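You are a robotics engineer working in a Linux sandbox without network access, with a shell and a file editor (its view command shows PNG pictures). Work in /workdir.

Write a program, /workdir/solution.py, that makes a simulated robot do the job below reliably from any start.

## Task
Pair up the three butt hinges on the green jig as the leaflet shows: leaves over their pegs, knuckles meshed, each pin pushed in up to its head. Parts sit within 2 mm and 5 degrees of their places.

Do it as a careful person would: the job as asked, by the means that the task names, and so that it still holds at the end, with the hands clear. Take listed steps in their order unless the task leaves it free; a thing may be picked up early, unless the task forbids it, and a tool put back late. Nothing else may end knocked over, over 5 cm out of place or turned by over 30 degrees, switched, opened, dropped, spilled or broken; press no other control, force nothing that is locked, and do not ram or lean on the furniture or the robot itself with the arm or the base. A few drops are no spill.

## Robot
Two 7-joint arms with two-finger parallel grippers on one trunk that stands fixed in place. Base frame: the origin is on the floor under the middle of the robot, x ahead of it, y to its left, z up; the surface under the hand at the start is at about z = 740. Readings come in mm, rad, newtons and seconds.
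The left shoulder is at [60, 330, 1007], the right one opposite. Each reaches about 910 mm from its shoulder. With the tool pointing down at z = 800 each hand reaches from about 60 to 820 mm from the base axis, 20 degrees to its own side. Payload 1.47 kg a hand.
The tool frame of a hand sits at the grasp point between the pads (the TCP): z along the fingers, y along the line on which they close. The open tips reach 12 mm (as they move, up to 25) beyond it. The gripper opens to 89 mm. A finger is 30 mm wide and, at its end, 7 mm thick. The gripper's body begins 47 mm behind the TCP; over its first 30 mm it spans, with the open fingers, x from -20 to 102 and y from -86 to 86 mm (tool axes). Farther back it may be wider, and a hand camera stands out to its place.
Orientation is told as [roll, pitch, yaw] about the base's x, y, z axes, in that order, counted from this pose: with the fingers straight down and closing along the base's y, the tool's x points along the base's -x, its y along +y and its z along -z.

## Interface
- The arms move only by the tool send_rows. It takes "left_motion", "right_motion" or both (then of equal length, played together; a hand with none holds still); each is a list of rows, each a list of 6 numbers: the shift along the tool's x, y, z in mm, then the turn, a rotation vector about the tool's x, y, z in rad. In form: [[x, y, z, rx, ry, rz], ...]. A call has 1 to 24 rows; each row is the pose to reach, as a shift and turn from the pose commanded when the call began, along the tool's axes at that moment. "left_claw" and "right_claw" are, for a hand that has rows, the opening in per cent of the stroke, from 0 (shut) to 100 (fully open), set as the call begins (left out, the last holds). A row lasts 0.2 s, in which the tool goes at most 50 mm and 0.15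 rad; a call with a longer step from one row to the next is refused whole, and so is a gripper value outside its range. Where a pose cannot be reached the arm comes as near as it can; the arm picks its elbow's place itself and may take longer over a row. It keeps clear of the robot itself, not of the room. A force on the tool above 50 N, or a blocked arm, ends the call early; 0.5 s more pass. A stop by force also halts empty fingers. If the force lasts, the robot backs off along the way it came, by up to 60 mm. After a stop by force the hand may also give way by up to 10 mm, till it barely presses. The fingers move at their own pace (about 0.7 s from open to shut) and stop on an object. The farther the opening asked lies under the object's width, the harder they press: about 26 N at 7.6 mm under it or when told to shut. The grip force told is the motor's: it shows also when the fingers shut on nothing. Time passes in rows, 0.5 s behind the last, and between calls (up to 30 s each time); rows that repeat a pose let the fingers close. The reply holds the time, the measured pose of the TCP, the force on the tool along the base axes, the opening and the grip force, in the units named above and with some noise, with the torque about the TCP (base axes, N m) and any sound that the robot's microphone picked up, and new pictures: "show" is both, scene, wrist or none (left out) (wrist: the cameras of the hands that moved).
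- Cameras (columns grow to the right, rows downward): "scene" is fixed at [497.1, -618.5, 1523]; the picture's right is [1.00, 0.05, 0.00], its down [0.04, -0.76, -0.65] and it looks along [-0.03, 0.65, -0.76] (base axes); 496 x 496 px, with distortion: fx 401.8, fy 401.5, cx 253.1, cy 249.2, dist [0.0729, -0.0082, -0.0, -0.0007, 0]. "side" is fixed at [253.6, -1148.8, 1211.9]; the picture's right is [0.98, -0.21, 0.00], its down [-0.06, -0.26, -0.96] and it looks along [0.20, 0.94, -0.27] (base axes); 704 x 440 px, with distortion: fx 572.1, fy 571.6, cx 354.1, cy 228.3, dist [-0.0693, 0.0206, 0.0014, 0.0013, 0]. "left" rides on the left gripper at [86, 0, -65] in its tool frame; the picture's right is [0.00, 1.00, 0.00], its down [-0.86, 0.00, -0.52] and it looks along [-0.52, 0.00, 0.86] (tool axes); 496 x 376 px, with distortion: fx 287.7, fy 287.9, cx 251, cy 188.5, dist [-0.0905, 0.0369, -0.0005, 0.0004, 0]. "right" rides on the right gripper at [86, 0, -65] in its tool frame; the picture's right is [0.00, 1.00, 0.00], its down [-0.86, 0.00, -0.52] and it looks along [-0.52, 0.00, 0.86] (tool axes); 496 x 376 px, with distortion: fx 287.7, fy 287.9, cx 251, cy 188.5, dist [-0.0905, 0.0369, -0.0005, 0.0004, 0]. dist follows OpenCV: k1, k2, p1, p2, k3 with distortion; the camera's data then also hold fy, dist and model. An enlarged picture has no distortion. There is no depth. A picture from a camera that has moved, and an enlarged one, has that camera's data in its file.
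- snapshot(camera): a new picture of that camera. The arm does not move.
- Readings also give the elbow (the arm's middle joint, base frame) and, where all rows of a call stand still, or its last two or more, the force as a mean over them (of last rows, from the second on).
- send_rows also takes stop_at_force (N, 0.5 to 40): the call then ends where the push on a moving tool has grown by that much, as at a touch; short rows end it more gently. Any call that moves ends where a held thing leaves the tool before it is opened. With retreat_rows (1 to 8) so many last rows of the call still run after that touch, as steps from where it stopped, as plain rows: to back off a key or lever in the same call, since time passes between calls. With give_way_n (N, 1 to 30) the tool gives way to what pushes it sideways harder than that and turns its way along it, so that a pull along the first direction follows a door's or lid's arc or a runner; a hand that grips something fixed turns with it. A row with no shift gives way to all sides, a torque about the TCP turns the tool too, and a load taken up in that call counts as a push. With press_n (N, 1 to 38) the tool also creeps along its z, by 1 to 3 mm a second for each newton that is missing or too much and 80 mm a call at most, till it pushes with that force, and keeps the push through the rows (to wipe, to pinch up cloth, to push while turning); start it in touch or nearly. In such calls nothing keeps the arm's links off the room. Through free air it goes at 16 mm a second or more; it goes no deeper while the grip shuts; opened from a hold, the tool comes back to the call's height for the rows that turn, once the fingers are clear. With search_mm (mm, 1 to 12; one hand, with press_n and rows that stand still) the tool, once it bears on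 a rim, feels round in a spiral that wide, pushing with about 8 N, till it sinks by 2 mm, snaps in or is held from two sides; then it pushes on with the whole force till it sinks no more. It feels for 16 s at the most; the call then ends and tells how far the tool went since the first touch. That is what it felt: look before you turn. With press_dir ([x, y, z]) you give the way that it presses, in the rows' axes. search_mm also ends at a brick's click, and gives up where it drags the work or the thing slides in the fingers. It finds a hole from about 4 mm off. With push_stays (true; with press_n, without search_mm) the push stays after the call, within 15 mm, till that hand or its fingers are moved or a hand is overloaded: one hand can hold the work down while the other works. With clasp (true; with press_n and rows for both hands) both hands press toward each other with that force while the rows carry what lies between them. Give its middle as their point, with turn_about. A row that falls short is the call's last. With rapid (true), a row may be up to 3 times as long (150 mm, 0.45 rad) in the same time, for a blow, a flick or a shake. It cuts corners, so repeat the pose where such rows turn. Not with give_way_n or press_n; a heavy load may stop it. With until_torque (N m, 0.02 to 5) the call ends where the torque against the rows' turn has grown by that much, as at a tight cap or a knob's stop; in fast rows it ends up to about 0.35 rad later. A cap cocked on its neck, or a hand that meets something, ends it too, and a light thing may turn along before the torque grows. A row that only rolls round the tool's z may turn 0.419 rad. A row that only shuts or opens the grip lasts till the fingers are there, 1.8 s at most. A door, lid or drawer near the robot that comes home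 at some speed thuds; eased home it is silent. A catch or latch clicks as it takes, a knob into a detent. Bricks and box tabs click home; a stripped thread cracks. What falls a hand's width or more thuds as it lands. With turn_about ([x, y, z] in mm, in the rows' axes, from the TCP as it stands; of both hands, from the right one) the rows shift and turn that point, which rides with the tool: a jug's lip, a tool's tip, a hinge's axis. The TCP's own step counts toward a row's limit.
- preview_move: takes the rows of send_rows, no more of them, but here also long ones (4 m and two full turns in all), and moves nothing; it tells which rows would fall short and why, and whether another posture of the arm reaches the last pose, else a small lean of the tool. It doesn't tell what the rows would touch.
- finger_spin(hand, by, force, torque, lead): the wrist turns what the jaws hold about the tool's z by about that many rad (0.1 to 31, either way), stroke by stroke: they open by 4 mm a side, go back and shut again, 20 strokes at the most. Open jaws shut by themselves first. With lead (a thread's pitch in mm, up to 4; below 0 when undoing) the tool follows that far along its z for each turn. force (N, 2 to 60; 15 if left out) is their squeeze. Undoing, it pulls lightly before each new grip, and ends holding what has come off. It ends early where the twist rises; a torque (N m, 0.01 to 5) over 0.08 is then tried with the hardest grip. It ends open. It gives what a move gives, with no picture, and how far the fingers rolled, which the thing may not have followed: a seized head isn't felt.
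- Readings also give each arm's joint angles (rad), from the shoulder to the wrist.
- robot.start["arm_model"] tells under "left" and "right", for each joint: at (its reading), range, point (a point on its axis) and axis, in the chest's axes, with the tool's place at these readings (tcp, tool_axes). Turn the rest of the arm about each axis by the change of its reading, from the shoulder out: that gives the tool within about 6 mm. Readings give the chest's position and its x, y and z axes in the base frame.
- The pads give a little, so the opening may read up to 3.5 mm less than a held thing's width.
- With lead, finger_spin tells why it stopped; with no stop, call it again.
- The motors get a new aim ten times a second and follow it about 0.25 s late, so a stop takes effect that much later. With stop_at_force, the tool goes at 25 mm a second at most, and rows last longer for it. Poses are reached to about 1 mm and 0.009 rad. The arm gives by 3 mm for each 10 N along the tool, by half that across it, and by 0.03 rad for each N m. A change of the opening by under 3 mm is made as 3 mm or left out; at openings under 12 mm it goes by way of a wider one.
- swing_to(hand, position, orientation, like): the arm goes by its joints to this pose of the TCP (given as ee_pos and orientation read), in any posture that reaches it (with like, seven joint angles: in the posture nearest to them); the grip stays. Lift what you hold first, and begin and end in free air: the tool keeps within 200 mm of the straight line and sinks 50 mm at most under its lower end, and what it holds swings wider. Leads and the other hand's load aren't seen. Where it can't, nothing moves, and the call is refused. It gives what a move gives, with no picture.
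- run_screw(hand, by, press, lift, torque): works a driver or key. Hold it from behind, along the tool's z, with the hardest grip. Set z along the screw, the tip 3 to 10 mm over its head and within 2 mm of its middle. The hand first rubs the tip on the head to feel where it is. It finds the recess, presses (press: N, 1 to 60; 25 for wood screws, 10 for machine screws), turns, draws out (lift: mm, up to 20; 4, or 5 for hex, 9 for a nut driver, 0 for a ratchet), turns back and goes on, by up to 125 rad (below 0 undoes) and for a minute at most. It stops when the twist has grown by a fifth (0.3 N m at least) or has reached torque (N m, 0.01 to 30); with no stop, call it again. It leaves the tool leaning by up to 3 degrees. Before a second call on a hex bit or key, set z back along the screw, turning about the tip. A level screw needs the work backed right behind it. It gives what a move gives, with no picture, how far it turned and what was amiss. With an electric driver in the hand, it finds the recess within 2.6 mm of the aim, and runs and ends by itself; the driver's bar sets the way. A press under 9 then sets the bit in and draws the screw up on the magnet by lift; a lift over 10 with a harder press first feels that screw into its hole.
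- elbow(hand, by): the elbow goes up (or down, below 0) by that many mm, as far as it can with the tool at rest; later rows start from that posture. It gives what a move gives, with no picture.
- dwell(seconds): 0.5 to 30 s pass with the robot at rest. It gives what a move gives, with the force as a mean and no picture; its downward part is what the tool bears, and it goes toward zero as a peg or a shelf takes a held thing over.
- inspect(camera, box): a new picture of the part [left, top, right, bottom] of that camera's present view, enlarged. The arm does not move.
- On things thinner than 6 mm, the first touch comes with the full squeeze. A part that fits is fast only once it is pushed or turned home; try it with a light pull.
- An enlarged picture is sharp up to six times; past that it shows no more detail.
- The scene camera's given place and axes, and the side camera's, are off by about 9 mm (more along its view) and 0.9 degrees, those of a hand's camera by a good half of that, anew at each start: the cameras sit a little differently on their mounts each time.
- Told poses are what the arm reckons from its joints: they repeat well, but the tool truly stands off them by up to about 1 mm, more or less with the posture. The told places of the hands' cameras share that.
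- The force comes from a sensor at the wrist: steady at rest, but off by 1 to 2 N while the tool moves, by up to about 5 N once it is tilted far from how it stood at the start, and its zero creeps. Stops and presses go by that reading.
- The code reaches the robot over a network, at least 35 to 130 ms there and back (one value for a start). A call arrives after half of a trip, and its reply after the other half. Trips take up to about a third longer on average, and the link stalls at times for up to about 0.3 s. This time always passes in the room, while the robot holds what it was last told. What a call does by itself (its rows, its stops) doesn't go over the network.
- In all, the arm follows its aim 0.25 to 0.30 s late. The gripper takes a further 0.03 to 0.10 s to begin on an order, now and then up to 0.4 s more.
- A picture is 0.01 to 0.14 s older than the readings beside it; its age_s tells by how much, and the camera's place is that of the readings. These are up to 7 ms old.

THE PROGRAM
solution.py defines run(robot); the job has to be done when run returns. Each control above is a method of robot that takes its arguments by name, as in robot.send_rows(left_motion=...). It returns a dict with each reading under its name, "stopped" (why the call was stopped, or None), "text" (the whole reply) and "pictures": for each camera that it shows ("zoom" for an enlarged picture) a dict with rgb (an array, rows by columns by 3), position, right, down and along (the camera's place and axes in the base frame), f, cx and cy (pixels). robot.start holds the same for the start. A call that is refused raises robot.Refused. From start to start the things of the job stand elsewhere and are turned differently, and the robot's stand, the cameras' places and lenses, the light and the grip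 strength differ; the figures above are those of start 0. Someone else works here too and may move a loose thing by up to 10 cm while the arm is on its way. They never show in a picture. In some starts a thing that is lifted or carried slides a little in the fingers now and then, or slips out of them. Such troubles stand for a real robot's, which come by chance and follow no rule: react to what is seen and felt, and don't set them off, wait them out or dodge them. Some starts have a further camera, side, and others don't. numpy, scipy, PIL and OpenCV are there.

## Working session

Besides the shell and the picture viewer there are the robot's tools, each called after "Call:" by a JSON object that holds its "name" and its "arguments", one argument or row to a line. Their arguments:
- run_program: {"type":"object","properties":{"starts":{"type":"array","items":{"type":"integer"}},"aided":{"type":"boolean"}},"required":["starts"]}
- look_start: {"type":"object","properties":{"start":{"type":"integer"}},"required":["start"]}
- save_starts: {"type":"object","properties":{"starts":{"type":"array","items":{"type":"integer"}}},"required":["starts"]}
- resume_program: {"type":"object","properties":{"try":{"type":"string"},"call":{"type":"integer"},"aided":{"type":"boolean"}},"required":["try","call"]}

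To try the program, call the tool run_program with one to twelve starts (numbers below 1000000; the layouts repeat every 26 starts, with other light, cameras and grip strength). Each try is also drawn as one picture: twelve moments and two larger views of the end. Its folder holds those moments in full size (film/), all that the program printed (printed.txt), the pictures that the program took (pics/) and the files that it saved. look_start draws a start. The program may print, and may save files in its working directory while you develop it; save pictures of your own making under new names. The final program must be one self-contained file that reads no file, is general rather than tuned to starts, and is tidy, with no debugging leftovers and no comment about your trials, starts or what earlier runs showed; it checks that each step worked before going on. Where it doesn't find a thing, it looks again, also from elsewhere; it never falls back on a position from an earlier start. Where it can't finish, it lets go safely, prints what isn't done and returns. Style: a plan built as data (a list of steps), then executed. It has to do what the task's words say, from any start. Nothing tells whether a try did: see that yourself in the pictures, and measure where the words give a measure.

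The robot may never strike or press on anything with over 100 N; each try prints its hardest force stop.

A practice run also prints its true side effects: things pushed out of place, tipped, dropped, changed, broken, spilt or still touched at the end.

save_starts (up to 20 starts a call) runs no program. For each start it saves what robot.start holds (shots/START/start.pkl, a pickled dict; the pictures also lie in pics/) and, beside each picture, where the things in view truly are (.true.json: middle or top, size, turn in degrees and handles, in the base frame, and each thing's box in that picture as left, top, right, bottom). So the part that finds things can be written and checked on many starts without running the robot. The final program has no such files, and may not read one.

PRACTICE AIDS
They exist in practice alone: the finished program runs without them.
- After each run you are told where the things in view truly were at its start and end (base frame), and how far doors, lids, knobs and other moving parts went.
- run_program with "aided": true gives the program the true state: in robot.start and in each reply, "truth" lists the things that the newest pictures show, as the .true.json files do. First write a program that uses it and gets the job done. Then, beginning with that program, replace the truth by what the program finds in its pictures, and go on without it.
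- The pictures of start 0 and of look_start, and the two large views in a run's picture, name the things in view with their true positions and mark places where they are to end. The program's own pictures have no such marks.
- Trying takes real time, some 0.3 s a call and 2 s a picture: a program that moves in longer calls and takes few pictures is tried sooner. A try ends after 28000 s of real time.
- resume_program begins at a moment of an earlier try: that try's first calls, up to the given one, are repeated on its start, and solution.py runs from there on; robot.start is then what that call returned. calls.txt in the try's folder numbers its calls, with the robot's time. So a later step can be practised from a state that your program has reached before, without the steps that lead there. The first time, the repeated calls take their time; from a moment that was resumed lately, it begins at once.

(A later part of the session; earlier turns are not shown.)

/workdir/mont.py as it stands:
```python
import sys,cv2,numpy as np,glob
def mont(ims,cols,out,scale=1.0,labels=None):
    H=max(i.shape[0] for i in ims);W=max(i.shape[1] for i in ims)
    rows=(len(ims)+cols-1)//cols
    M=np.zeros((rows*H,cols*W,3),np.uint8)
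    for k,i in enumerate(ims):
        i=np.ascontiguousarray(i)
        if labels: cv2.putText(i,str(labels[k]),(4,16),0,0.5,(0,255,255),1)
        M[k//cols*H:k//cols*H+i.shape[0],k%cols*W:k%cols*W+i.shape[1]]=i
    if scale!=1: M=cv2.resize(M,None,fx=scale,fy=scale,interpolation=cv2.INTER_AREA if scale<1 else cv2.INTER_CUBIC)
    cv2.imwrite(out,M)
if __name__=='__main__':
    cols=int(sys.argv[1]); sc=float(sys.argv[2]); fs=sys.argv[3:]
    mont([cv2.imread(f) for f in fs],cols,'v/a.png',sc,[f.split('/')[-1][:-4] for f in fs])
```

```bash
cd /workdir; sed -n 1,260p src/g_job.py
```

```text
# ---------------------------------------------------------------- the job

CARRY_Z = 802.0         # a carried part's underside passes over everything at this height
CLEAR_Z = 880.0         # and the empty tool at this one
SLANTS = ((0.5, 0), (-0.5, 0), (0, -0.45), (0, 0.45))
NUDGES = ((0, 0), (0.8, 0), (-0.8, 0), (0, 0.8), (0, -0.8))


@dataclass
class Load:
    part: Part
    grip: Grip
    pose: np.ndarray    # of the part, in the tool's frame


class Job:
    """The actions of the job. One arm works at a time while the other keeps out of its way."""

    def __init__(self, robot):
        self.arms = {1: Arm(robot, "left", 1), -1: Arm(robot, "right", -1)}
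        self.bench = Bench()
        self.arm = None
        self.load = None
        self.surveys = 0

    # -- getting about

    def use(self, side):
        if self.arm is not self.arms[side]:
            self.park(self.arms[-side])
            self.arm = self.arms[side]

    def use_near(self, spot, side):
        """Take the arm of this side, unless the spot is too far off for it or too near the other arm."""
        mine, other = self.arms[side], self.arms[-side]
        near = mine.range_to(spot) < max(835, other.range_to(spot)) and mine.across(spot[1]) < MOST_ACROSS
        self.use(side if near else -side)

    def rise(self, arm):
        if arm.pose[2, 3] < CLEAR_Z - 2:
            arm.move(drawn_up(arm.pose, CLEAR_Z - arm.pose[2, 3]), step=12, settle=0)

    def park(self, arm):
        self.rise(arm)
        arm.swing(shift(400, np.clip(arm.jig[1, 3] + arm.side * PARKED, -430, 430), 1060) @ leaning(0.3))

    def travel(self, pose, gap=STROKE):
        """Bring the empty hand to a pose above the things."""
        self.rise(self.arm)
        if not (self.arm.swing(lifted(pose, max(0, CLEAR_Z - pose[2, 3]))) and self.arm.move(pose, gap=gap)):
            raise Setback("the hand does not get there")

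    def viewpoint(self, spot, distance, slant=(0, 0)):
        """The tool's pose for a picture of a spot, tipped about the spot's x and y by `slant`."""
        spot = np.array([spot[0], min(spot[1], self.bench.wall - 145), 765])
        return shift(*spot) @ turn(*slant) @ shift(*-spot) @ self.arm.looking_at(spot, distance)

    def look_at(self, spot, distance, slant=(0, 0)):
        self.travel(self.viewpoint(spot, distance, slant))
        return self.arm.look()

    # -- getting to know the bench

    def find_jig(self):
        x, y = ((520, 230), (600, 170), (450, 300))[self.surveys % 3]
        self.surveys += 1
        found = []
        for arm in self.arms.values():
            arm.swing(shift(x, arm.side * y, 1090) @ leaning(0.54))
            view = arm.look()
            arm.wood = wood_colour(view)
            found.append(match_jig(view, arm.wood))
        score, jig = max(found, key=lambda match: match[0])
        if score < 0.25:
            raise Setback("the jig is not to be seen")
        for arm in self.arms.values():
            arm.jig = jig

    def calibrate(self, side):
        """Find how the camera sits on the hand, from three pictures of the jig and the fingers."""
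        self.use(side)
        arm, views = self.arm, []
        for yaw, lean, distance, aside, gap in ((0, 0.85, 290, 0, STROKE), (0.3, 0.6, 230, 60, STROKE),
                                                (-0.6, 0.7, 240, 40, 45)):
            self.travel(arm.looking_at(apply(arm.jig, (50, side * aside, 30)), distance, lean, side * yaw), gap)
            views.append(arm.look())
            if len(views) == 1:
                arm.jig = match_jig(views[0], arm.wood)[1]
        fits = [fit_mount(views, shift(z=z), arm.jig, at_once) for z, at_once in product((0, -10, 10), (3, 1))]
        support, mount, jig = max(fits, key=itemgetter(0))
        if support < 0.6:
            raise Setback("the jig is not clearly seen")
        arm.mount, arm.jig = mount, jig

    def take_stock(self, side):
        """Note roughly where the parts of one side lie, and on the left where the wall stands."""
        self.use(side)
        self.travel(shift(520, np.clip(self.arm.jig[1, 3] + side * 260, -330, 330), 1070) @ leaning(0.54))
        view = self.arm.look()
        if side > 0:
            self.bench.wall = wall_beside(view, self.arm.wood, self.arm.jig)
        for part in PARTS:
            if (part.side > 0) == (side > 0):
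                score, self.bench.lies[part] = match_part([view], self.arm.wood, part, part.racked)[0]
                if score > 0.2:
                    self.bench.racks[part] = self.bench.lies[part]

    # -- finding a loose part

    def screens(self, view):
        """What may hide a part in a picture."""
        return [view.sight_hand()] + [view.sight(model, lambda pose=pose: pose, sought=False)
                                      for model, pose in self.bench.fixtures(self.arm.jig)]

    def matches(self, part, views, rest, count, cells):
        found = match_part(views, self.arm.wood, part, rest, count, cells, self.bench.mates(self.arm.jig, part))
        return [pose for score, pose in found if score > 0.25 and on_bench(part.middle(pose))]

    def ways_to_lie(self, part, views):
        """Lists of poses at which the part may lie in some pictures, each with whether it would lie level."""
        for rest in (part.racked, part.flat):
            yield self.matches(part, views, rest, 2, 300), True
        seat = self.arm.jig @ part.seat
        if not part.is_pin and norm((self.bench.lies[part] - seat)[:3, 3]) < 40:
            yield [seat, lifted(seat, PEG_HEIGHT)], False
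        for height in (6, 16, 28, 42):
            found = self.matches(part, views, lifted(part.flat, height), 2, 300)
            yield [pose @ tilt for pose in found for tilt in part.tilts], False
        if not part.is_pin:
            for height, roll in product((20, 32), (1.1, -1.1, 1.9, -1.9, 2.3, -2.3)):
                on_edge = shift(z=BENCH_Z + height) @ turn(x=roll) @ shift(*-part.model.middle)
                found = self.matches(part, views, on_edge, 1, 300)
                yield [shift(y=aside) @ pose for pose in found for aside in (0, 8, -8)], False

    def likeness(self, part, views, guesses, level=False):
        """(quality, pose) of the part's best fit to some pictures, starting from each of the guesses."""
        screens, best = [screen for view in views for screen in self.screens(view)], (0.0, None)
        fixed = self.bench.fixtures(self.arm.jig) + [(LEAFLET, self.arm.jig)]
        for guess in guesses:
            lie = Unknown(guess, (4, 4, 1 if level else 6), (0.005, 0.005, 0.06) if level else 0.15)
            seen = [view.sight(part.model, lambda: lie.pose) for view in views]
            fit(seen + screens, [lie], (5, 4, 3, 2, 2) if level else (8, 6, 5, 4, 3, 2, 2))
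            quality = np.mean([one.support * min(1, 0.25 + one.shown) for one in seen]) + 0.04 * level
            if quality > best[0] and self.bench.apart(part.model, lie.pose, fixed) > -2:
                best = quality, upright(lie.pose) if part.is_pin else lie.pose
        return best

    def recognise(self, part, views):
        """(quality, pose) of what looks most like the part in two pictures."""
        best = 0.0, None
        for guesses, level in self.ways_to_lie(part, views):
            best = max(best, self.likeness(part, views, guesses, level), key=itemgetter(0))
            if best[0] > 0.8:
                break
        return best

    def confirm(self, part, views, pose):
        """(quality, pose) after slanted looks, which tell a leaf's faces apart; none if it is the other leaf."""
        spot, other, best = part.middle(pose), part.other_leaf, (0.0, pose)
        rivals = [rival for rival in self.matches(other, views, other.racked, 2, 300)
                  if not part.is_pin and norm(other.middle(rival) - spot) < 30]
        slants = [slant for slant in SLANTS if self.bench.ease(self.arm, self.viewpoint(spot, 230, slant)) > 0.5]
        views = views + [self.look_at(spot, 230, slant) for slant in slants[:2]]
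        for _ in range(3):
            best = max(best, self.likeness(part, views, [best[1] @ tilt for tilt in part.tilts]), key=itemgetter(0))
        return best if self.likeness(other, views, rivals, level=True)[0] < best[0] + 0.05 else (0.0, None)

    def examine(self, part, guess):
        """Look at a place from either side of the part's length; its pose if it is there, else None."""
        for _ in range(2):
            spot, across = part.middle(guess), turn(z=heading(guess))[:3, 1]
            self.use_near(spot, part.side or -1)
            spot[1] = min(spot[1], self.bench.wall - 180)
            views = [self.look_at(spot + aside * across, 230) for aside in (35, -35)]
            quality, pose = self.recognise(part, views)
            if quality < 0.35:
                return None
            if norm((part.middle(pose) - part.middle(guess))[:2]) < 50 and abs(across @ pose[:3, 0]) < 0.6:
                break
            guess = pose
        if quality < 0.78 or part in self.bench.handled:
            quality, pose = self.confirm(part, views, pose)
        return pose if quality > 0.6 else None

    def guesses(self, part):
        """Where the part was last, then what looks like it round there, then anywhere on the bench."""
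        yield self.bench.lies[part]
        last = part.middle(self.bench.lies[part])[:2]
        lookouts = np.array(list(product((450, 660), self.arm.jig[1, 3] + np.array([-400, -130, 130, 400]))))
        for spot in [last] + sorted(lookouts, key=lambda spot: norm(spot - last)):
            self.use_near(spot, part.side or -1)
            with suppress(Setback):
                yield from self.matches(part, [self.look_at(spot, 330)], lifted(part.flat, 14), 3, 560)

    def find(self, part):
        tried = []
        for guess in self.guesses(part):
            if all(norm((part.middle(guess) - spot)[:2]) > 20 for spot in tried[1:]):
                tried.append(part.middle(guess))
                with suppress(Setback):
                    if (pose := self.examine(part, guess)) is not None:
                        self.bench.lies[part] = lifted(pose, max(0, BENCH_Z - underside(part.model, pose)))
                        return
        raise Setback("it is not to be seen")

    # -- handling a part

    def load_pose(self):
        return self.arm.pose @ self.load.pose

    def carry(self, *poses, **options):
        """Move the held part through poses of its own. Tells whether it got there."""
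        arrived = self.arm.move(*[pose @ inv(self.load.pose) for pose in poses], **options)
        self.feel_load()
        return arrived

    def feel_load(self):
        load = self.load
        self.bench.lies[load.part] = self.load_pose()
        if self.arm.gap < load.grip.width - 5 or "left the tool" in (self.arm.stopped or ""):
            self.load = None
            self.arm.set_gap(load.grip.width + load.grip.spare)
            raise Setback("it slipped out of the fingers")

    def at_height(self, pose, height):
        """A pose of the held part, raised or lowered until its underside is at this height."""
        return lifted(pose, height - underside(self.load.part.model, pose))

    def carry_over(self, pose):
        """Bring the held part over a pose of its own: low over the things, or high up if it has to turn far."""
        far = norm(six(inv(self.load_pose()) @ pose)[3:]) > 1.1
        height = CLEAR_Z if far else CARRY_Z
        self.carry(self.at_height(self.load_pose(), height), step=15, settle=0)
        corners = np.vstack([apply(self.load.pose, self.load.part.model.corners), hand_model(round(self.arm.gap)).corners])
        arrived = self.arm.cross(self.at_height(pose, height) @ inv(self.load.pose), corners, height - CARRY_Z + 4)
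        self.feel_load()
        if not arrived or (far and not self.carry(self.at_height(pose, CARRY_Z), step=15)):
            raise Setback("the hand does not get there with it")

    def grasp(self, part, grip):
        """Take hold of a part whose pose is known, after a closer look at it."""
        arm, lie = self.arm, self.bench.lies[part]
        pose = lie @ grip.pose
        self.travel(drawn_up(pose, max(45, CLEAR_Z - pose[2, 3])), grip.width + grip.spare)
        if not arm.move(drawn_up(pose, 22), step=15):
            raise Setback("the hand does not get there")
        view, closer = arm.look(), Unknown(lie, (2, 2, 1.2), (0.01, 0.01, 0.03))
        seen = view.sight(part.model, lambda: closer.pose)
        fit([seen] + self.screens(view), [closer], (6, 4, 3, 2, 2))
        if seen.support < 0.45:
            raise Setback("it is not where it was")
        lie = self.bench.lies[part] = closer.pose
        if not arm.move(lie @ grip.pose, step=3, force=5) and norm((arm.pose - lie @ grip.pose)[:3, 3]) > 2:
            self.bench.failed.append(pose)
            raise Setback("the fingers met something")
        held = inv(arm.pose) @ lie
        arm.set_gap(0)
        if abs(arm.gap - grip.width) > 3:
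            arm.set_gap(grip.width + grip.spare)
```

```bash
cd /workdir; sed -n 260,510p src/g_job.py
```

```text
            arm.set_gap(grip.width + grip.spare)
            self.bench.failed.append(pose)
            raise Setback("the fingers missed it")
        self.load = Load(part, grip, held)

    def release(self, backward=False):
        arm = self.arm
        arm.set_gap(arm.gap + self.load.grip.spare + 1)
        self.load = None
        arm.move(arm.pose @ shift(z=-35) if backward else drawn_up(arm.pose, 18), step=6, settle=0)

    def pick_up(self, part):
        """Lift a part that was just found, or else push it clear. Tells whether it is held in a fitting grip."""
        bench, sides = self.bench, (self.arm.side, -self.arm.side)
        for choice, side in product((bench.fitting_grip, bench.righting_grip, bench.any_grip), sides):
            if grip := choice(self.arms[side], part):
                self.use(side)
                self.grasp(part, grip)
                self.carry(lifted(self.load_pose(), 10), step=4, settle=0)
                return choice == bench.fitting_grip
        for side in sides:
            if push := bench.way_out(self.arms[side], part):
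                self.use(side)
                self.push_clear(part, *push)
                return False
        raise Setback("there is no room to grip it")

    def push_clear(self, part, start, end):
        self.travel(drawn_up(start, 45), 0)
        if not self.arm.move(start, step=4, force=5):
            self.bench.failed.append(start)
            raise Setback("the fingers met something")
        self.arm.move(end, step=4, force=8)
        self.bench.lies[part] = self.arm.pose @ inv(start) @ self.bench.lies[part]

    def set_down(self, pose):
        """Lower the held part to a pose, or until it touches something, and let it go."""
        self.carry(lifted(pose, -1), step=2, force=4)
        self.release(backward=True)

    def put_down(self):
        """Lay the held part on a clear place of the bench."""
        pose = self.bench.clear_place(self.arm, self.load.part, self.load.grip)
        self.carry_over(pose)
        self.carry(lifted(pose, 20), step=15, settle=0)
        self.set_down(pose)

    def fetch(self, part):
        """Have the part in a fitting grip, by way of the bench if need be; false if it turns out to be in place."""
        for _ in range(5):
            if self.load:
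                self.put_down()
            self.find(part)
            if part not in self.bench.handled and abs(self.bench.lies[part][2, 3] - part.racked[2, 3]) < 3:
                self.bench.racks[part] = self.bench.lies[part]
            self.bench.handled.add(part)
            if in_place(part, six(inv(self.arm.jig @ part.seat) @ self.bench.lies[part])):
                return False
            if self.pick_up(part):
                return True
        raise Setback("there is no grip that would put it in place")

    # -- working at the jig

    def sight_jig(self, arm, view, without=None):
        """The jig's pose as an unknown, and the sightings of it and of the parts in place that tell it."""
        jig = Unknown(arm.jig, (1.5, 1.5, 1.0), (0.002, 0.002, 0.005))
        return jig, [view.sight_hand(), view.sight(JIG, lambda: jig.pose)] + [
            view.sight(part.model, lambda part=part: jig.pose @ part.seat)
            for part in PARTS if part in self.bench.seated and part != without]

    def measure_load(self, helper):
        """See how the part sits in the fingers, where it may have slid, and where the jig is from here."""
        arm, load, view = self.arm, self.load, self.arm.look()
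        jig, around = self.sight_jig(arm, view)
        jigs, cameras = [jig], [(view, load.part.model, lambda: view.from_tool)]
        if helper:
            beside = helper.look_closer()
            same_jig, more = self.sight_jig(helper, beside)
            jigs.append(same_jig)
            cameras.append((beside, load.part.centre_line,
                            lambda: inv(beside.camera) @ same_jig.pose @ inv(jig.pose) @ arm.pose))
            around += more + [Sighting(beside, model, cameras[1][2], sought=False) for model in (view.hand, PALM)]

        def sight_load(hold, sought=True):
            return [Sighting(one, model, lambda tool=tool: tool() @ hold.pose, sought) for one, model, tool in cameras]

        fit(around + sight_load(load, sought=False), jigs)
        hands, best = [one for one in around if not one.sought], (0.42, None)
        for slide in (0, -5, 5):
            hold = Unknown(load.pose @ shift(x=slide), (3, 1, 2), (0.03, 0.06, 0.02))
            seen = sight_load(hold)
            fit(seen + hands, [hold])
            if (support := np.mean([one.support for one in seen])) > best[0] + 0.03:
                best = support, hold
        if (hold := best[1]) is None:
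            raise Setback("it is not clearly seen in the fingers")
        fit(around + sight_load(hold), jigs + [hold], (3, 2))
        arm.jig = jig.pose
        load.pose = inv(arm.pose) @ upright(arm.pose @ hold.pose) if load.part.is_pin else hold.pose

    def line_up(self, offset, helper=None):
        """Bring the held part to an offset from its seat, by sight."""
        place = self.load.part.seat @ offset
        for attempt in range(5):
            self.measure_load(helper)
            error = six(inv(self.arm.jig @ place) @ self.load_pose())
            if norm(error[:3]) < 2 and norm(error[3:]) < 0.025:
                return
            self.carry(self.arm.jig @ place, step=10, settle=3)
        raise Setback("it does not line up")

    def off_seat(self):
        return six(inv(self.arm.jig @ self.load.part.seat) @ self.load_pose())

    def lower_leaf(self, part):
        self.carry_over(self.arm.jig @ part.seat)
        for x, y in NUDGES:
            self.line_up(shift(z=15))
            seat = self.arm.jig @ part.seat @ shift(x, y)
            self.carry(lifted(seat, 13), lifted(seat, self.bench.release_height(part)), step=1.2, force=6)
            if self.off_seat()[2] < 5.5:
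                return
            self.carry(lifted(self.load_pose(), 15 - self.off_seat()[2]), step=3)
        raise Setback("it does not go over its pegs")

    def enter_pin(self, part):
        """Slide the held pin into the knuckles as far as it goes lightly, lined up with the other hand's camera too."""
        helper, length = self.arms[-self.arm.side], part.hinge.length
        start = shift(-length - 12, 0, 0.5)
        self.carry_over(self.arm.jig @ part.seat @ start)
        helper.swing(helper.looking_at(apply(helper.jig @ part.seat, (-30, 0, 5)), 300, -0.25, helper.side * math.pi / 2))
        try:
            for y, z in NUDGES:
                self.line_up(start, helper)
                seat = self.arm.jig @ part.seat @ shift(0, 1.5 * y, 0.5 + 1.5 * z)
                if self.carry(seat @ shift(x=-length - 2), seat @ shift(x=9 - length), step=1.5, force=5, settle=0):
                    self.carry(self.arm.jig @ part.seat @ shift(-LEFT_OUT, 0, 0.5), step=3, force=5, settle=0)
                if self.off_seat()[0] > -0.65 * length:
                    return
                self.carry(self.load_pose() @ shift(x=-12 - length - self.off_seat()[0]), step=4)
            raise Setback("it does not enter the knuckles")
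        finally:
            self.park(helper)

    def push_home(self, part, out):
        """Push a pin that stands `out` from its seat with the shut fingers, until its head bears on the knuckle."""
        arm, seat = self.arm, self.arm.jig @ part.seat
        behind = seat @ shift(x=-out - 7)
        nose = self.bench.choose(arm, part, map(nose_on_head, (0.45, 0.6, 0.75, 0.3, 0.15)), [behind, seat])
        if not nose:
            raise Setback("there is no room behind it")
        self.travel(drawn_up(behind @ nose.pose, 45), 0)
        if not arm.move(behind @ nose.pose, step=5, force=5):
            raise Setback("the hand does not get behind it")
        if arm.move(seat @ shift(x=-max(3, out / 8)) @ nose.pose, step=4, force=14, settle=0):
            arm.move(seat @ shift(x=3) @ nose.pose, step=1.5, force=7)
        arm.move(shift(x=-8) @ arm.pose, step=4, settle=0)

    def seat_offset(self, view, part):
        """How far a part is off its seat in a picture, or None if it is not seen there."""
        jig, around = self.sight_jig(self.arm, view, without=part)
        fit(around + [view.sight(part.model, lambda: jig.pose @ part.seat, sought=False)], [jig])
        self.arm.jig = jig.pose
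        for one in around:
            one.sought = False
        if not part.is_pin:
            lies, radii, best = [Unknown(part.seat, 2, 0.03)], (8, 6, 4, 3, 2, 2), (0.58, None)
        elif (reach := sticking_out(view, part, jig.pose @ part.seat)) > 8:
            lies = [Unknown(part.seat @ shift(x=HEAD_LENGTH - reach + x), (2, 0.4, 0.4), 0.004) for x in (-1, 0, 1, 2)]
            radii, best = (3, 2, 2), (0.25, None)
        else:
            return None
        for lie in lies:
            seen = view.sight(part.model, lambda: jig.pose @ lie.pose)
            fit(around + [seen], [lie], radii)
            if seen.support > best[0]:
                best = seen.support, six(inv(part.seat) @ lie.pose)
        return best[1]

    def look_at_station(self, hinge):
        spot = hinge.length / 2 - 20, hinge.station, 0
        self.use_near(apply(self.arm.jig, spot), self.arm.side)
        return self.look_at(apply(self.arm.jig, spot), 200)

    def check(self, view, parts):
        """Parts that a picture does not show in their places count as loose."""
        for part in parts:
            offset = self.seat_offset(view, part)
            if offset is None or not in_place(part, offset):
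                self.bench.seated.discard(part)
                raise Setback(f"the {part} is not in its place")
            self.bench.seated.add(part)
            self.bench.lies[part] = self.arm.jig @ part.seat

    def lay_leaf(self, part):
        if self.fetch(part):
            self.lower_leaf(part)
            self.release()
        beside = [leaf for leaf in part.hinge.leaves if leaf in self.bench.seated and leaf != part]
        self.check(self.look_at_station(part.hinge), beside + [part])

    def in_bore(self, part):
        """How far a pin that was left in the knuckles stands out from its seat; None if it is not there."""
        x, y, z = six(inv(self.arm.jig @ part.seat) @ self.bench.lies[part])[:3]
        if self.load or not (x > -part.hinge.length and math.hypot(y, z) < 5):
            return None
        view = self.look_at_station(part.hinge)
        self.check(view, part.hinge.leaves)
        offset = self.seat_offset(view, part)
        return None if offset is None else max(0, -offset[0])

    def insert_pin(self, part):
        if (out := self.in_bore(part)) is None:
            if self.fetch(part):
                self.enter_pin(part)
                self.release()
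            if (out := self.in_bore(part)) is None:
                raise Setback("it is not in the knuckles")
        self.push_home(part, out)
        self.inspect(part.hinge)

    def inspect(self, hinge):
        self.check(self.look_at_station(hinge), hinge.leaves + (Part(hinge, 0),))

    def let_go(self):
        """Put down whatever is held and take both hands away."""
        for way in (self.put_down, lambda: self.set_down(self.at_height(self.load_pose(), BENCH_Z))):
            if self.load:
                with suppress(Setback, self.arm.robot.Refused):
                    way()
        if self.arm:
            self.park(self.arm)


def on_bench(spot):
    return 270 < spot[0] < 880 and spot[1] > -720


def in_place(part, offset):
    """Whether, by its offset from the seat, a pin is in up to its head or a leaf is down over both its pegs."""
    if part.is_pin:
        return offset[0] > -1.2 and norm(offset[:3]) < 2.5 and norm(offset[4:]) < 0.06
    moves = apply(frame(offset[:3], offset[3:]), part.model.corners) - part.model.corners
    return norm(moves[:, :2], axis=1).max() < 2.2 and -5 < moves[:, 2].min() and moves[:, 2].max() < PEG_HEIGHT / 2
```

```bash
cd /workdir; cat src/z_dev.py src/z_drop.py src/z_resume.py src/z_state.py res.py t23.py sm.sh sv.sh
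```

```text
# ======== development logging
import pickle, traceback, sys, os, time
np.set_printoptions(precision=2,suppress=True,linewidth=200)
LOG=open('dev.txt','w'); N=[0]; CALL=[0]; TRUTH={}; PICS=[]; LAST={}; JOB=[None]; PEND=[]; JOINTS=[]
def log(*a): print(*a,file=LOG,flush=True)
def fmt(v): return '['+' '.join(f'{x:.1f}' for x in v[:3])+'|'+' '.join(f'{1000*x:.0f}' for x in v[3:])+']'
def pfmt(p): return '('+' '.join(f'{x:.0f}' for x in p[:3,3])+f' h{math.degrees(heading(p)):.0f} p{math.degrees(math.asin(p[2,0])):.0f} r{math.degrees(math.atan2(p[2,1],p[2,2])):.0f})'
def caller(skip=('carry','travel','look_at','carry_over','likeness')):
    f=sys._getframe(2)
    while f and (not isinstance(f.f_locals.get('self'),Job) or f.f_code.co_name in skip or f.f_code.co_name.startswith('<')): f=f.f_back
    return f.f_code.co_name if f else '?'
def draw(sightings,scale=2):
    ims={}
    for s in sightings:
        if not s.sought: continue
        im=ims.setdefault(id(s.view),cv2.resize(s.view.image[...,::-1].astype('uint8'),None,fx=scale,fy=scale,interpolation=cv2.INTER_CUBIC))
        keep=s.support,s.shown; r=s.measure(sightings,2); s.support,s.shown=keep
        if not r: continue
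        for q,o in zip(s.view.pixels(apply(s.place(),s.model.points[r[0]])),r[2]):
            x,y=np.round((q+.5)*scale-.5).astype(int); im[y:y+2,x:x+2]=(0,255,0) if abs(o)<.9 else (0,0,255)
    return list(ims.values())
_fit=fit
def fit(sightings,unknowns,*a,**k):
    r=_fit(sightings,unknowns,*a,**k); N[0]+=1; c=caller()
    sup=' '.join(f'{s.support:.2f}/{s.shown:.1f}' for s in sightings if s.sought and s.shown>.02)
    if c=='measure_load' and not a:
        if unknowns[0].spread[0]==3: PEND.append(np.mean([s.support for s in sightings if s.sought]))
        return r
    if c in('recognise','confirm') and np.mean([s.support for s in sightings if s.sought])<0.6: return r
    if c=='seat_offset' and unknowns[0].spread[0]==1.5: return r
    log(f'   f{N[0]}',c,' '.join(fmt(u.offset) for u in unknowns[:3]),pfmt(unknowns[0].pose) if c in('recognise','confirm') else '','sup',sup)
    cv2.imwrite(f'f{N[0]:03d}.jpg',np.hstack([i[:740] for i in draw(sightings)[-2:]]) if c=='measure_load' else draw(sightings)[-1])
    return r
_move=Arm.move
def move(self,*p,**k):
    r=_move(self,*p,**k); e=six(inv(p[-1])@self.pose); e[:3]=(self.pose-p[-1])[:3,3]
    if k.get('force') or not r: log(f'   c{CALL[0]}',caller(),self.name[0],self.pose[:3,3].round(1),'err',fmt(e),'F',LAST['r'][self.name+'_force'],'gap',self.gap,(self.stopped or '')[:90], '' if r else 'SHORT')
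    if not r and not self.stopped: log('   TEXT',' | '.join(l for l in LAST['r']['text'].split('\n') if not l.startswith(('left_','right_','chest','time')))[:200],LAST['r'][self.name+'_joint angles'])
    return r
Arm.move=move
_cross=Arm.cross
def cross(self,pose,corners,room):
    like=self.kinematics.posture(pose); q=self.angles
    r=_cross(self,pose,corners,room)
    log(f'   c{CALL[0]} CROSS',self.name[0],'dip',like is not None and round(self.kinematics.dip(q,like,corners)),q[[2,4,5]],'->',self.angles[[2,4,5]],'like',like is not None and like[[2,4,5]],'err',fmt(six(inv(pose)@self.pose)),r)
    return r
Arm.cross=cross
def wrap(cls,name,before=None,after=None):
    f=getattr(cls,name)
    def g(self,*a,**k):
        if before: before(self,*a,**k)
        r=f(self,*a,**k)
        if after: after(r,self,*a,**k)
        return r
    setattr(cls,name,g)
def tname(p): return str(p).replace('pin','button-head pin')
def terr(part,pose):
    t=TRUTH.get(tname(part))
    return '' if t is None or pose is None else f"truth-est {(np.array(t['centre'])-part.middle(pose)).round(1)} yaw {(t['yaw']+(-90 if part.side>0 else 90)-math.degrees(heading(pose))+180)%360-180:.0f} tilt {t['tilt']}"
wrap(Arm,'set_gap',after=lambda r,s,g: log(f'   c{CALL[0]} gap',s.gap,'F',LAST['r'][s.name+'_force'],s.stopped or ''))
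for _n in ('recognise','confirm'): wrap(Job,_n,after=lambda r,s,part,views,*a: log(f'  RECOG c{CALL[0]} {part} q {r[0]:.2f} v{2+2*len(a)}',r[1] is not None and pfmt(r[1]),terr(part,r[1])))
def _ml0(s,h): PEND.clear(); LAST['hold']=s.load.pose
def _ml(r,s,h):
    d=six(inv(LAST['hold'])@s.load.pose)
    log(f'  HELD c{CALL[0]}',fmt(d),'sups',' '.join(f'{100*x:.0f}' for x in PEND),terr(s.load.part,s.load_pose()),'SLID' if norm(d[:3])>3 or norm(d[4:])>.04 else '')
wrap(Job,'measure_load',_ml0,_ml)
wrap(Job,'seat_offset',None,lambda r,s,v,part,*a: log(f'  SEAT c{CALL[0]} {part}',r is not None and fmt(r),terr(part,s.arm.jig@part.seat)))
def gfmt(T): return f'yaw {math.atan2(T[0,1],-T[1,1]):.2f} lean {math.atan2(T[2,0],-T[2,2]):.2f} roll {-math.asin(T[2,1]):.2f}'
for _n in ('fitting_grip','righting_grip','any_grip'):
    wrap(Bench,_n,after=lambda r,s,arm,part,_n=_n: log('  GRIP',arm.name,_n,r and (f'{gfmt(s.lies[part]@r.pose)} width {r.width:.0f} spare {r.spare} ease {s.ease(arm,s.lies[part]@r.pose):.2f}')))
wrap(Bench,'way_out',after=lambda r,s,arm,part: log('  GRIP way_out',arm.name,r and (pfmt(r[0]),pfmt(r[1]))))
wrap(Bench,'clear_place',after=lambda r,s,arm,part,grip: log('  PUTDOWN at',pfmt(r),gfmt(r@grip.pose)))
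def _step(step):
    def act(job,*a):
        JOB[0]=job; log('==',step.title,'call',CALL[0],'t',LAST.get('r',{}).get('time_s'))
        try: step.action(job,*a)
        except Exception as e:
            log('SETBACK',f'c{CALL[0]}',step.title,':',type(e).__name__,e); raise
        if step.action is Job.take_stock:
            log('  wall',job.bench.wall,'jig',pfmt(job.arm.jig),'d',job.bench.wall-job.arm.jig[1,3])
            for p,l in job.bench.lies.items():
                if (p.side>0)==(a[0]>0): log('  STOCK',p,p in job.bench.racks,terr(p,l))
    return Step(step.title,act,step.subjects,step.part,step.tries)
PLAN=[_step(s) for s in PLAN]
class Spy:
    def __init__(s,r): s._r=r; s.start=r.start; s.Refused=r.Refused
    def __getattr__(s,n):
        f=getattr(s._r,n)
        def g(**k):
            try: r=f(**k)
            except s.Refused as e:
                log('   REFUSED',n,str(e)[:200]); raise
            CALL[0]+=1
            if 'time_s' in r and 'left_force' in r: LAST['r']=r
            if 'left_joint angles' in r: JOINTS.append((CALL[0],n,caller(()),r['left_joint angles'],r['right_joint angles'],r['left_elbow'],r['right_elbow'],r['left_ee_pos'],r['right_ee_pos'],r.get('stopped')))
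            job=JOB[0]; held=tname(job.load.part) if job and job.load else None
            for t in r.get('truth') or []:
                key=t['name']+('L' if t['name']=='parts board' and t['centre'][1]>0 else ''); o=TRUTH.get(key); TRUTH[key]=t
                if o and key!=held and any(w in key for w in ('leaf','pin','board')) and (norm(np.subtract(o['centre'],t['centre']))>3.5 or abs((o['yaw']-t['yaw']+180)%360-180)>3):
                    log('   TRUTH c%d'%CALL[0],key,o['centre'],o['yaw'],'->',t['centre'],t['yaw'],'tilt',t['tilt'])
            if held in TRUTH and caller(())!='release' and 'left_force' in r and r.get('truth') and any(t['name']==held for t in r['truth']):
                a=job.arm; P=frame(r[a.name+'_ee_pos']); P[:3,:3]=Rotation.from_euler('xyz',r[a.name+'_orientation']).as_matrix()@TOOL_AT_ZERO
                t=TRUTH[held]; c=apply(inv(P),t['centre']); o=LAST.get('inhand')
                if o and o[0] is job.load and norm(c-o[1])>2.6: log('   SLIDE c%d'%CALL[0],caller(()),held,(P[:3,:3]@(c-o[1])).round(1),'tilt',o[2],'->',t['tilt'],'at',t['centre'],'gap',r[a.name+'_finger_gap'])
                LAST['inhand']=job.load,c,t['tilt']
            if r.get('stopped') and 'force' not in r['stopped'] and 'push' not in r['stopped']: log('   STOP c%d'%CALL[0],n,r['stopped'][:150])
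            snd=[l for l in r.get('text','').split('\n') if 'sound' in l.lower() or 'heard' in l.lower()]
            if snd: log('   SOUND',snd)
            if n in('snapshot','inspect'):
                a=job and job.arms[1 if k['camera']=='left' else -1]
                PICS.append(dict(call=CALL[0],who=caller(),pic=r['pictures'].get('zoom') or r['pictures'][k['camera']],truth=r.get('truth'),side=a.side,gap=a.gap,mount=a.mount,wood=a.wood,jig=a.jig,pose=a.pose,
                    seated=[PARTS.index(p) for p in job.bench.seated],lies={PARTS.index(p):l for p,l in job.bench.lies.items()},load=job.load and (PARTS.index(job.load.part),job.load.pose)))
            return r
        return g
_run=run
def run(robot):
    t0=time.process_time()
    try: _run(Spy(robot))
    except Exception: log(traceback.format_exc()); print('EXC',traceback.format_exc()[-300:])
    log('END calls',CALL[0],'t',LAST['r']['time_s'],'cpu',round(time.process_time()-t0))
    job=JOB[0]
    if TRUTH: log('FINAL',' '.join(f"{norm(np.array(TRUTH[tname(p)]['centre'])-p.middle(job.arm.jig@p.seat)):.1f}" for p in PARTS if tname(p) in TRUTH))
    pickle.dump((JOINTS,robot.start['arm_model'],robot.start['chest position'],job.bench.wall),open('joints.pkl','wb'))
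    pickle.dump(PICS,open('pics.pkl','wb'))

# ======== development: deliberate drops
RNG=[None]; TRIED=set(); PHASE={}
P_DROP=0.8
def phase_for(job):
    if RNG[0] is None: RNG[0]=np.random.default_rng(int(abs(job.arm.robot.start['left_ee_pos'][0]*10+SEED)))
    part=job.load.part
    if part not in TRIED:
        TRIED.add(part)
        if RNG[0].random()<P_DROP: PHASE[part]=RNG[0].choice(PHASES)
    return PHASE.get(part)
def drop(job):
    part=job.load.part; log('SETBACK INJECT',PHASE.pop(part),part,'at',part.middle(job.load_pose()).round())
    job.arm.set_gap(job.load.grip.width+14); job.arm.set_gap(0); job.feel_load()
    log('SETBACK INJECT still held')
_co=Job.carry_over
def carry_over(job,pose):
    ph=phase_for(job)
    if ph=='mid':
        a=job.at_height(job.load_pose(),CARRY_Z); d=six(inv(a)@job.at_height(pose,CARRY_Z))*RNG[0].uniform(0.15,0.95)
        _co(job,a@frame(d[:3],d[3:])); drop(job)
    _co(job,pose)
    if ph=='over': drop(job)
Job.carry_over=carry_over
_lu=Job.line_up
def line_up(job,*a):
    _lu(job,*a)
    if phase_for(job)=='lined': drop(job)
Job.line_up=line_up
SEED=3; PHASES=['mid']*6+['over','lined']

# ======== development: resume with the state of an earlier try
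def resumed(job):
    for s in (1,-1):
        a=job.arms[s]; a.mount,a.wood,a.jig=(np.array(x) for x in STATE['arms'][s])
    job.bench.wall=STATE['wall']; job.bench.seated={PARTS[i] for i in STATE['seated']}
    job.bench.lies={PARTS[i]:np.array(l) for i,l in STATE['lies'].items()}
    job.bench.racks={PARTS[i]:np.array(l) for i,l in STATE['racks'].items()}
    job.bench.handled=set(job.bench.seated)|{PARTS[STATE['part']]}
    job.arm=job.arms[STATE['side']]; job.arm.look()
PLAN=[_step(Step('resume',resumed))]+[s for s in PLAN if s.part is PARTS[STATE['part']] or s.part==PARTS[STATE['part']]]

STATE={'arms': {1: [[[0.999991, -0.002626, 0.003396, -3.622959], [0.002644, 0.999982, -0.005348, -4.376364], [-0.003382, 0.005357, 0.99998, 9.473617], [0.0, 0.0, 0.0, 1.0]], [4.677502155303955, 4.559529781341553, 4.26295804977417], [[0.999999, 0.000115, -0.001046, 664.087564], [-0.000113, 0.999997, 0.002494, -60.845261], [0.001046, -0.002493, 0.999996, 738.819362], [0.0, 0.0, 0.0, 1.0]]], -1: [[[0.999989, 0.004182, 0.001913, 0.961477], [-0.004189, 0.999985, 0.00344, -1.347521], [-0.001899, -0.003448, 0.999992, 3.243389], [0.0, 0.0, 0.0, 1.0]], [4.864765167236328, 4.695964813232422, 4.370773792266846], [[0.999999, 0.00127, 0.000179, 664.60918], [-0.00127, 0.999986, 0.005194, -60.561587], [-0.000172, -0.005194, 0.999986, 740.31398], [0.0, 0.0, 0.0, 1.0]]]}, 'wall': 487.5034748106468, 'seated': [1, 2, 0], 'lies': {1: [[0.999999, 0.00113, 0.001251, 714.627397], [-0.001135, 0.999989, 0.004505, 37.655951], [-0.001246, -0.004506, 0.999989, 773.620581], [0.0, 0.0, 0.0, 1.0]], 2: [[0.999998, 0.001439, 0.001237, 664.60543], [-0.001445, 0.999987, 0.004831, 37.843261], [-0.00123, -0.004833, 0.999988, 779.720325], [0.0, 0.0, 0.0, 1.0]], 4: [[0.996195, 0.087156, 0.0, 448.060075], [-0.087156, 0.996195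, 0.0, -298.91825], [0.0, 0.0, 1.0, 762.0], [0.0, 0.0, 0.0, 1.0]], 5: [[0.906308, -0.422618, 0.0, 654.726467], [0.422618, 0.906308, 0.0, -347.144608], [0.0, 0.0, 1.0, 765.0], [0.0, 0.0, 0.0, 1.0]], 7: [[0.996195, 0.087156, 0.0, 460.491029], [-0.087156, 0.996195, 0.0, -158.046757], [0.0, 0.0, 1.0, 762.0], [0.0, 0.0, 0.0, 1.0]], 8: [[0.906308, -0.422618, 0.0, 676.91323], [0.422618, 0.906308, 0.0, -392.06416], [0.0, 0.0, 1.0, 765.0], [0.0, 0.0, 0.0, 1.0]], 0: [[0.999995, 0.003038, 0.000902, 714.720064], [-0.003044, 0.999977, 0.006142, 37.731715], [-0.000883, -0.006145, 0.999981, 773.461642], [0.0, 0.0, 0.0, 1.0]], 3: [[0.999902, -0.013594, 0.003319, 692.875256], [0.013587, 0.999906, 0.001961, -44.968403], [-0.003346, -0.001916, 0.999993, 801.880594], [0.0, 0.0, 0.0, 1.0]], 6: [[0.984808, -0.173648, 0.0, 507.676421], [0.173648, 0.984808, 0.0, 88.872804], [0.0, 0.0, 1.0, 762.0], [0.0, 0.0, 0.0, 1.0]]}, 'racks': {0: [[0.984796, -0.173714, -0.00092, 520.608759], [0.173714, 0.984796, 0.000701, 14.72801], [0.000785, -0.000851, 0.999999, 761.112234], [0.0, 0.0, 0.0, 1.0]], 1: [[0.995518, 0.094564, -0.001173, 454.985254], [-0.094563, 0.995519, 0.000314, -226.24939], [0.001197, -0.000202, 0.999999, 762.169568], [0.0, 0.0, 0.0, 1.0]], 2: [[0.900117, -0.435648, 0.00013, 632.781647], [0.435648, 0.900117, 6.3e-05, -303.038978], [-0.000144, -0.0, 1.0, 764.617482], [0.0, 0.0, 0.0, 1.0]], 3: [[0.984839, -0.173462, -0.001854, 495.716076], [0.173466, 0.984837, 0.002436, 157.804227], [0.001403, -0.002721, 0.999995, 760.652529], [0.0, 0.0, 0.0, 1.0]], 4: [[0.996195, 0.087156, 0.0, 448.060075], [-0.087156, 0.996195, 0.0, -298.91825], [0.0, 0.0, 1.0, 762.0], [0.0, 0.0, 0.0, 1.0]], 5: [[0.906308, -0.422618, 0.0, 654.726467], [0.422618, 0.906308, 0.0, -347.144608], [0.0, 0.0, 1.0, 765.0], [0.0, 0.0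, 0.0, 1.0]], 6: [[0.984808, -0.173648, 0.0, 507.676421], [0.173648, 0.984808, 0.0, 88.872804], [0.0, 0.0, 1.0, 762.0], [0.0, 0.0, 0.0, 1.0]], 7: [[0.996195, 0.087156, 0.0, 460.491029], [-0.087156, 0.996195, 0.0, -158.046757], [0.0, 0.0, 1.0, 762.0], [0.0, 0.0, 0.0, 1.0]], 8: [[0.906308, -0.422618, 0.0, 676.91323], [0.422618, 0.906308, 0.0, -392.06416], [0.0, 0.0, 1.0, 765.0], [0.0, 0.0, 0.0, 1.0]]}, 'part': 3, 'side': 1}
# usage: res.py run call part  -> builds solution.py to resume that try at that call
from off import *
import sys,os
run,c,part=sys.argv[1],int(sys.argv[2]),int(sys.argv[3]); P=load(run)
nxt=next(p for p in P if p['call']>c); before=[p for p in P if p['call']<=nxt['call']]
arms={s:[next(p for p in reversed(before) if p['side']==s)[k].round(6).tolist() for k in ('mount','wood','jig')] for s in (1,-1)}
first=next(p for p in P if len(p['lies'])==9)
wall=pickle.load(open(f'runs/{run}/joints.pkl','rb'))[3]
racks={}
for i in range(9):
    racks[i]=first['lies'][i]
    for p in before:
        if p['who']=='grasp' and i in p['lies'] and norm((p['lies'][i]-first['lies'][i])[:3,3])<15 and norm(p['pose'][:2,3]-p['lies'][i][:2,3])<60: racks[i]=p['lies'][i]; break
S=dict(arms=arms,wall=float(wall),seated=nxt['seated'],lies={i:l.round(6).tolist() for i,l in nxt['lies'].items()},racks={i:l.round(6).tolist() for i,l in racks.items()},part=part,side=[p for p in P if p['call']<=c][-1]['side'])
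open('src/z_state.py','w').write(f'\nSTATE={S!r}\n'); os.system('./mk.sh src/z_dev.py src/z_state.py src/z_resume.py')
from off import *
import sys
run,part=sys.argv[1],PARTS[int(sys.argv[2])]; P=load(run); ims=[]
for c in map(int,sys.argv[3:]):
    p=next(p for p in P if p['call']>=c); job,v=state(p); t=truth(p,part)
    f=match_part([v],job.arm.wood,part,lifted(part.flat,14),5,560,job.bench.mates(job.arm.jig,part))
    print(p['call'],p['who'],t and t['centre'],[(round(s,2),part.middle(q)[:2].round().tolist()) for s,q in f])
    ims.append((255*tint(v,job.arm.wood,part.hinge.finish,job.bench.mates(job.arm.jig,part))).astype('uint8')[...,None].repeat(3,2)); ims.append(v.image[...,::-1].astype('uint8'))
mont(ims,2,'v/a.png',1)
#!/bin/bash
# short summary of runs
cd /workdir; for d in "$@"; do for r in runs/${d}*; do echo "# $r"; grep -h "SETBACK\|SLID\|SHORT\|STOP\|TRUTH\|REFUSED\|SOUND\|PUTDOWN\|^END\|^FINAL\|Error" $r/dev.txt | cut -c1-${W:-190} | head -${N:-25}; done; done
#!/bin/bash
cd /workdir; grep -v "^   f\|gap [0-9.]* F\|CROSS\|GRIP.*None" runs/$1*/dev.txt | cut -c1-${W:-160} | head -${N:-60}
```

```bash
cd /workdir; cat off.py; grep -n "SETBACK\|CROSS\|SHORT\|TEXT\|PUTDOWN\|GRIP" runs/040_start27/dev.txt | cut -c1-260 | sed -n 1,50p
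```

```text
import pickle,glob,time
from core import *
import core
from dbg import draw,tname
from mont import mont
np.set_printoptions(precision=2,suppress=True,linewidth=200)
class R: start=pickle.load(open('shots/0/start.pkl','rb'))
def fmt(v): return 'None' if v is None else '['+' '.join(f'{x:.1f}' for x in v[:3])+'|'+' '.join(f'{1000*x:.0f}' for x in v[3:])+']'
def load(run): return pickle.load(open(f'runs/{run}/pics.pkl','rb'))
def state(p):
    job=Job(R); a=job.arm=job.arms[p['side']]
    a.mount,a.wood,a.jig,a.gap=p['mount'],p['wood'],p['jig'],p['gap']; a.reading=p['pose']
    job.bench.seated={PARTS[i] for i in p['seated']}; job.bench.lies={PARTS[i]:l for i,l in p['lies'].items()}
    view=View(p['pic'],p['gap'],p['mount']); a.look=lambda:view
    if p['load']: part=PARTS[p['load'][0]]; job.load=Load(part,fitting_grips(part)[0],p['load'][1])
    return job,view
def truth(p,part):
    return next((t for t in p['truth'] or [] if t['name']==tname(part)),None)
FITS=[]
_fit=core.fit
def fit(s,u,*a,**k):
    r=_fit(s,u,*a,**k); FITS.append((s,u)); return r
core.fit=fit
56:  GRIP left fitting_grip yaw -0.14 lean 0.25 roll -0.14 width 44 spare 10 ease 1.00
60:   c45 CROSS l dip 0 [0.04 0.24 0.35] -> [0.02 0.13 0.47] like [0.01 0.13 0.47] err [0.1 0.2 0.0|2 4 1] True
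61:SETBACK INJECT mid steel three-knuckle leaf at [639. 124. 808.]
66:SETBACK c48 lay the steel three-knuckle leaf over its pegs : Setback it slipped out of the fingers
95:  GRIP left fitting_grip yaw -0.13 lean 0.78 roll 0.16 width 44 spare 10 ease 1.00
99:   c88 CROSS l dip 0 [-0.06 -1.68  0.24] -> [-0.01 -0.13  0.52] like [-0.01 -0.13  0.52] err [-0.5 0.6 -0.3|-4 3 0] True
111:  GRIP right fitting_grip yaw -0.57 lean 0.45 roll 0.14 width 44 spare 10 ease 0.98
115:   c115 CROSS r dip 0 [-0.06 -0.91  0.21] -> [-0.07 -0.73  0.25] like [-0.05 -0.72  0.25] err [0.7 0.8 0.5|-4 2 3] True
116:SETBACK INJECT mid steel two-knuckle leaf at [ 617. -164.  808.]
121:SETBACK c118 lay the steel two-knuckle leaf over its pegs : Setback it slipped out of the fingers
150:  GRIP right fitting_grip None
151:  GRIP left fitting_grip None
152:  GRIP right righting_grip yaw -2.89 lean -0.60 roll 0.07 width 19 spare 10 ease 1.00
154:SETBACK c141 lay the steel two-knuckle leaf over its pegs : Setback it is not where it was
175:  GRIP right fitting_grip None
176:  GRIP left fitting_grip None
177:  GRIP right righting_grip yaw -2.89 lean -0.60 roll 0.07 width 19 spare 10 ease 1.00
181:  PUTDOWN at (489 7 773 h57 p0 r61) yaw -0.57 lean 1.15 roll -0.00
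182:   c164 put_down r [524.  -55.2 919.5] err [60.9 -55.4 -3.6|-278 -336 1051] F [0.2, -0.3, -0.9] gap 19.4  SHORT
183:   TEXT right hand out of reach, approached as far as the arm can: row 14 (row 14: joint 7 at its end (1 is at the shoulder); short by 5.0 mm and 0.07 rad) | right joints allow a turn about the tool's z of: [ [-0.342, 0.885, 1.497, 1.962, -1.543, 1.71, -3.
184:   c164 CROSS r dip 93 [ 0.48 -0.85  0.23] -> [ 1.5  -1.54  1.71] like [ 0.4  -1.3   1.45] err [30.1 13.8 75.5|-278 -336 1051] False
185:SETBACK c164 lay the steel two-knuckle leaf over its pegs : Setback the hand does not get there with it
187:  PUTDOWN at (489 7 773 h57 p0 r61) yaw -0.57 lean 1.15 roll -0.00
188:   c165 put_down r [524.7 -55.8 923.2] err [0.7 -0.6 -20.9|-4 -2 15] F [0.1, -0.4, -1.0] gap 19.4  SHORT
189:   TEXT right hand out of reach, approached as far as the arm can: row 1 (row 1: joint 7 at its end (1 is at the shoulder); short by 9.0 mm and 0.0 rad) | right joints allow a turn about the tool's z of: [6.1 [-0.349, 0.881, 1.504, 1.958, -1.536, 1.71, -3.
191:   c166 put_down r [525.6 -56.3 924. ] err [62.5 -56.5 0.9|-283 -339 1065] F [-0.1, -0.3, -0.8] gap 19.4  SHORT
192:   TEXT right hand out of reach, approached as far as the arm can: row 1 (row 1: joint 7 at its end (1 is at the shoulder); short by 8.0 mm and 0.105 rad) | right joints allow a turn about the tool's z of: [6 [-0.351, 0.88, 1.504, 1.957, -1.536, 1.709, -3.
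193:   c166 CROSS r dip 65 [ 1.5  -1.54  1.71] -> [ 1.5  -1.54  1.71] like [ 0.4  -1.3   1.45] err [35.0 13.8 75.4|-283 -339 1065] False
194:SETBACK c166 lay the steel two-knuckle leaf over its pegs : Setback the hand does not get there with it
196:  PUTDOWN at (489 7 773 h57 p0 r61) yaw -0.57 lean 1.15 roll -0.00
197:   c167 put_down r [524.  -57.2 933.8] err [-1.6 -0.9 -10.3|6 2 11] F [0.0, -0.3, -1.0] gap 19.4  SHORT
198:   TEXT right hand out of reach, approached as far as the arm can: row 2 (row 2: joint 7 at its end (1 is at the shoulder); short by 10.0 mm and 0.017 rad) | right joints allow a turn about the tool's z of: [ [-0.358, 0.862, 1.52, 1.955, -1.522, 1.716, -3.
200:   c168 put_down r [523.1 -56.3 933.6] err [60.0 -56.5 10.5|-281 -332 1077] F [-0.2, 0.1, -0.7] gap 19.4  SHORT
201:   TEXT right hand out of reach, approached as far as the arm can: row 1 (row 1: joint 7 at its end (1 is at the shoulder); short by 7.0 mm and 0.105 rad) | right joints allow a turn about the tool's z of: [6 [-0.358, 0.923, 1.559, 1.955, -1.564, 1.775, -3
202:   c168 CROSS r dip 73 [ 1.52 -1.52  1.72] -> [ 1.56 -1.56  1.77] like [ 0.4  -1.3   1.45] err [42.9 15.2 69.6|-281 -332 1077] False
203:SETBACK c168 lay the steel two-knuckle leaf over its pegs : Setback the hand does not get there with it
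205:  PUTDOWN at (489 7 773 h57 p0 r61) yaw -0.57 lean 1.15 roll -0.00
206:   c170 put_down r [523.9 -58.4 944.7] err [60.8 -58.6 21.6|-289 -331 1095] F [0.1, -0.3, -0.8] gap 19.4  SHORT
207:   TEXT right hand out of reach, approached as far as the arm can: row 1 (row 1: joint 7 at its end (1 is at the shoulder); short by 10.0 mm and 0.122 rad) | right joints allow a turn about the tool's z of: [ [-0.356, 1.103, 1.686, 1.946, -1.688, 1.96, -3.
208:   c170 CROSS r dip 96 [ 1.69 -1.69  1.96] -> [ 1.69 -1.69  1.96] like [ 0.4  -1.3   1.45] err [53.8 16.5 66.7|-289 -331 1095] False
209:SETBACK c170 lay the steel two-knuckle leaf over its pegs : Setback the hand does not get there with it
211:  PUTDOWN at (489 7 773 h57 p0 r61) yaw -0.57 lean 1.15 roll -0.00
212:   c172 put_down r [523.8 -58.1 943.7] err [60.7 -58.3 20.6|-285 -326 1083] F [0.4, -0.2, -0.5] gap 19.4  SHORT
213:   TEXT right hand out of reach, approached as far as the arm can: row 1 (row 1: joint 7 at its end (1 is at the shoulder); short by 7.0 mm and 0.087 rad) | right joints allow a turn about the tool's z of: [6 [-0.363, 0.984, 1.618, 1.946, -1.604, 1.852, -3
214:   c172 CROSS r dip 96 [ 1.69 -1.69  1.96] -> [ 1.62 -1.6   1.85] like [ 0.4  -1.3   1.45] err [52.7 16.3 66.9|-285 -326 1083] False
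215:SETBACK c172 lay the steel two-knuckle leaf over its pegs : Setback the hand does not get there with it
217:  PUTDOWN at (489 7 773 h57 p0 r61) yaw -0.57 lean 1.15 roll -0.00
218:   c174 put_down r [523.7 -58.1 943.5] err [60.6 -58.3 20.4|-284 -323 1085] F [0.3, -0.2, -0.9] gap 19.4  SHORT
219:   TEXT right hand out of reach, approached as far as the arm can: row 1 (row 1: joint 7 at its end (1 is at the shoulder); short by 8.0 mm and 0.105 rad) | right joints allow a turn about the tool's z of: [6 [-0.363, 0.97, 1.607, 1.948, -1.595, 1.841, -3.
220:   c174 CROSS r dip 87 [ 1.61 -1.59  1.84] -> [ 1.61 -1.59  1.84] like [ 0.4  -1.3   1.45] err [52.5 16.3 66.9|-284 -323 1085] False
```

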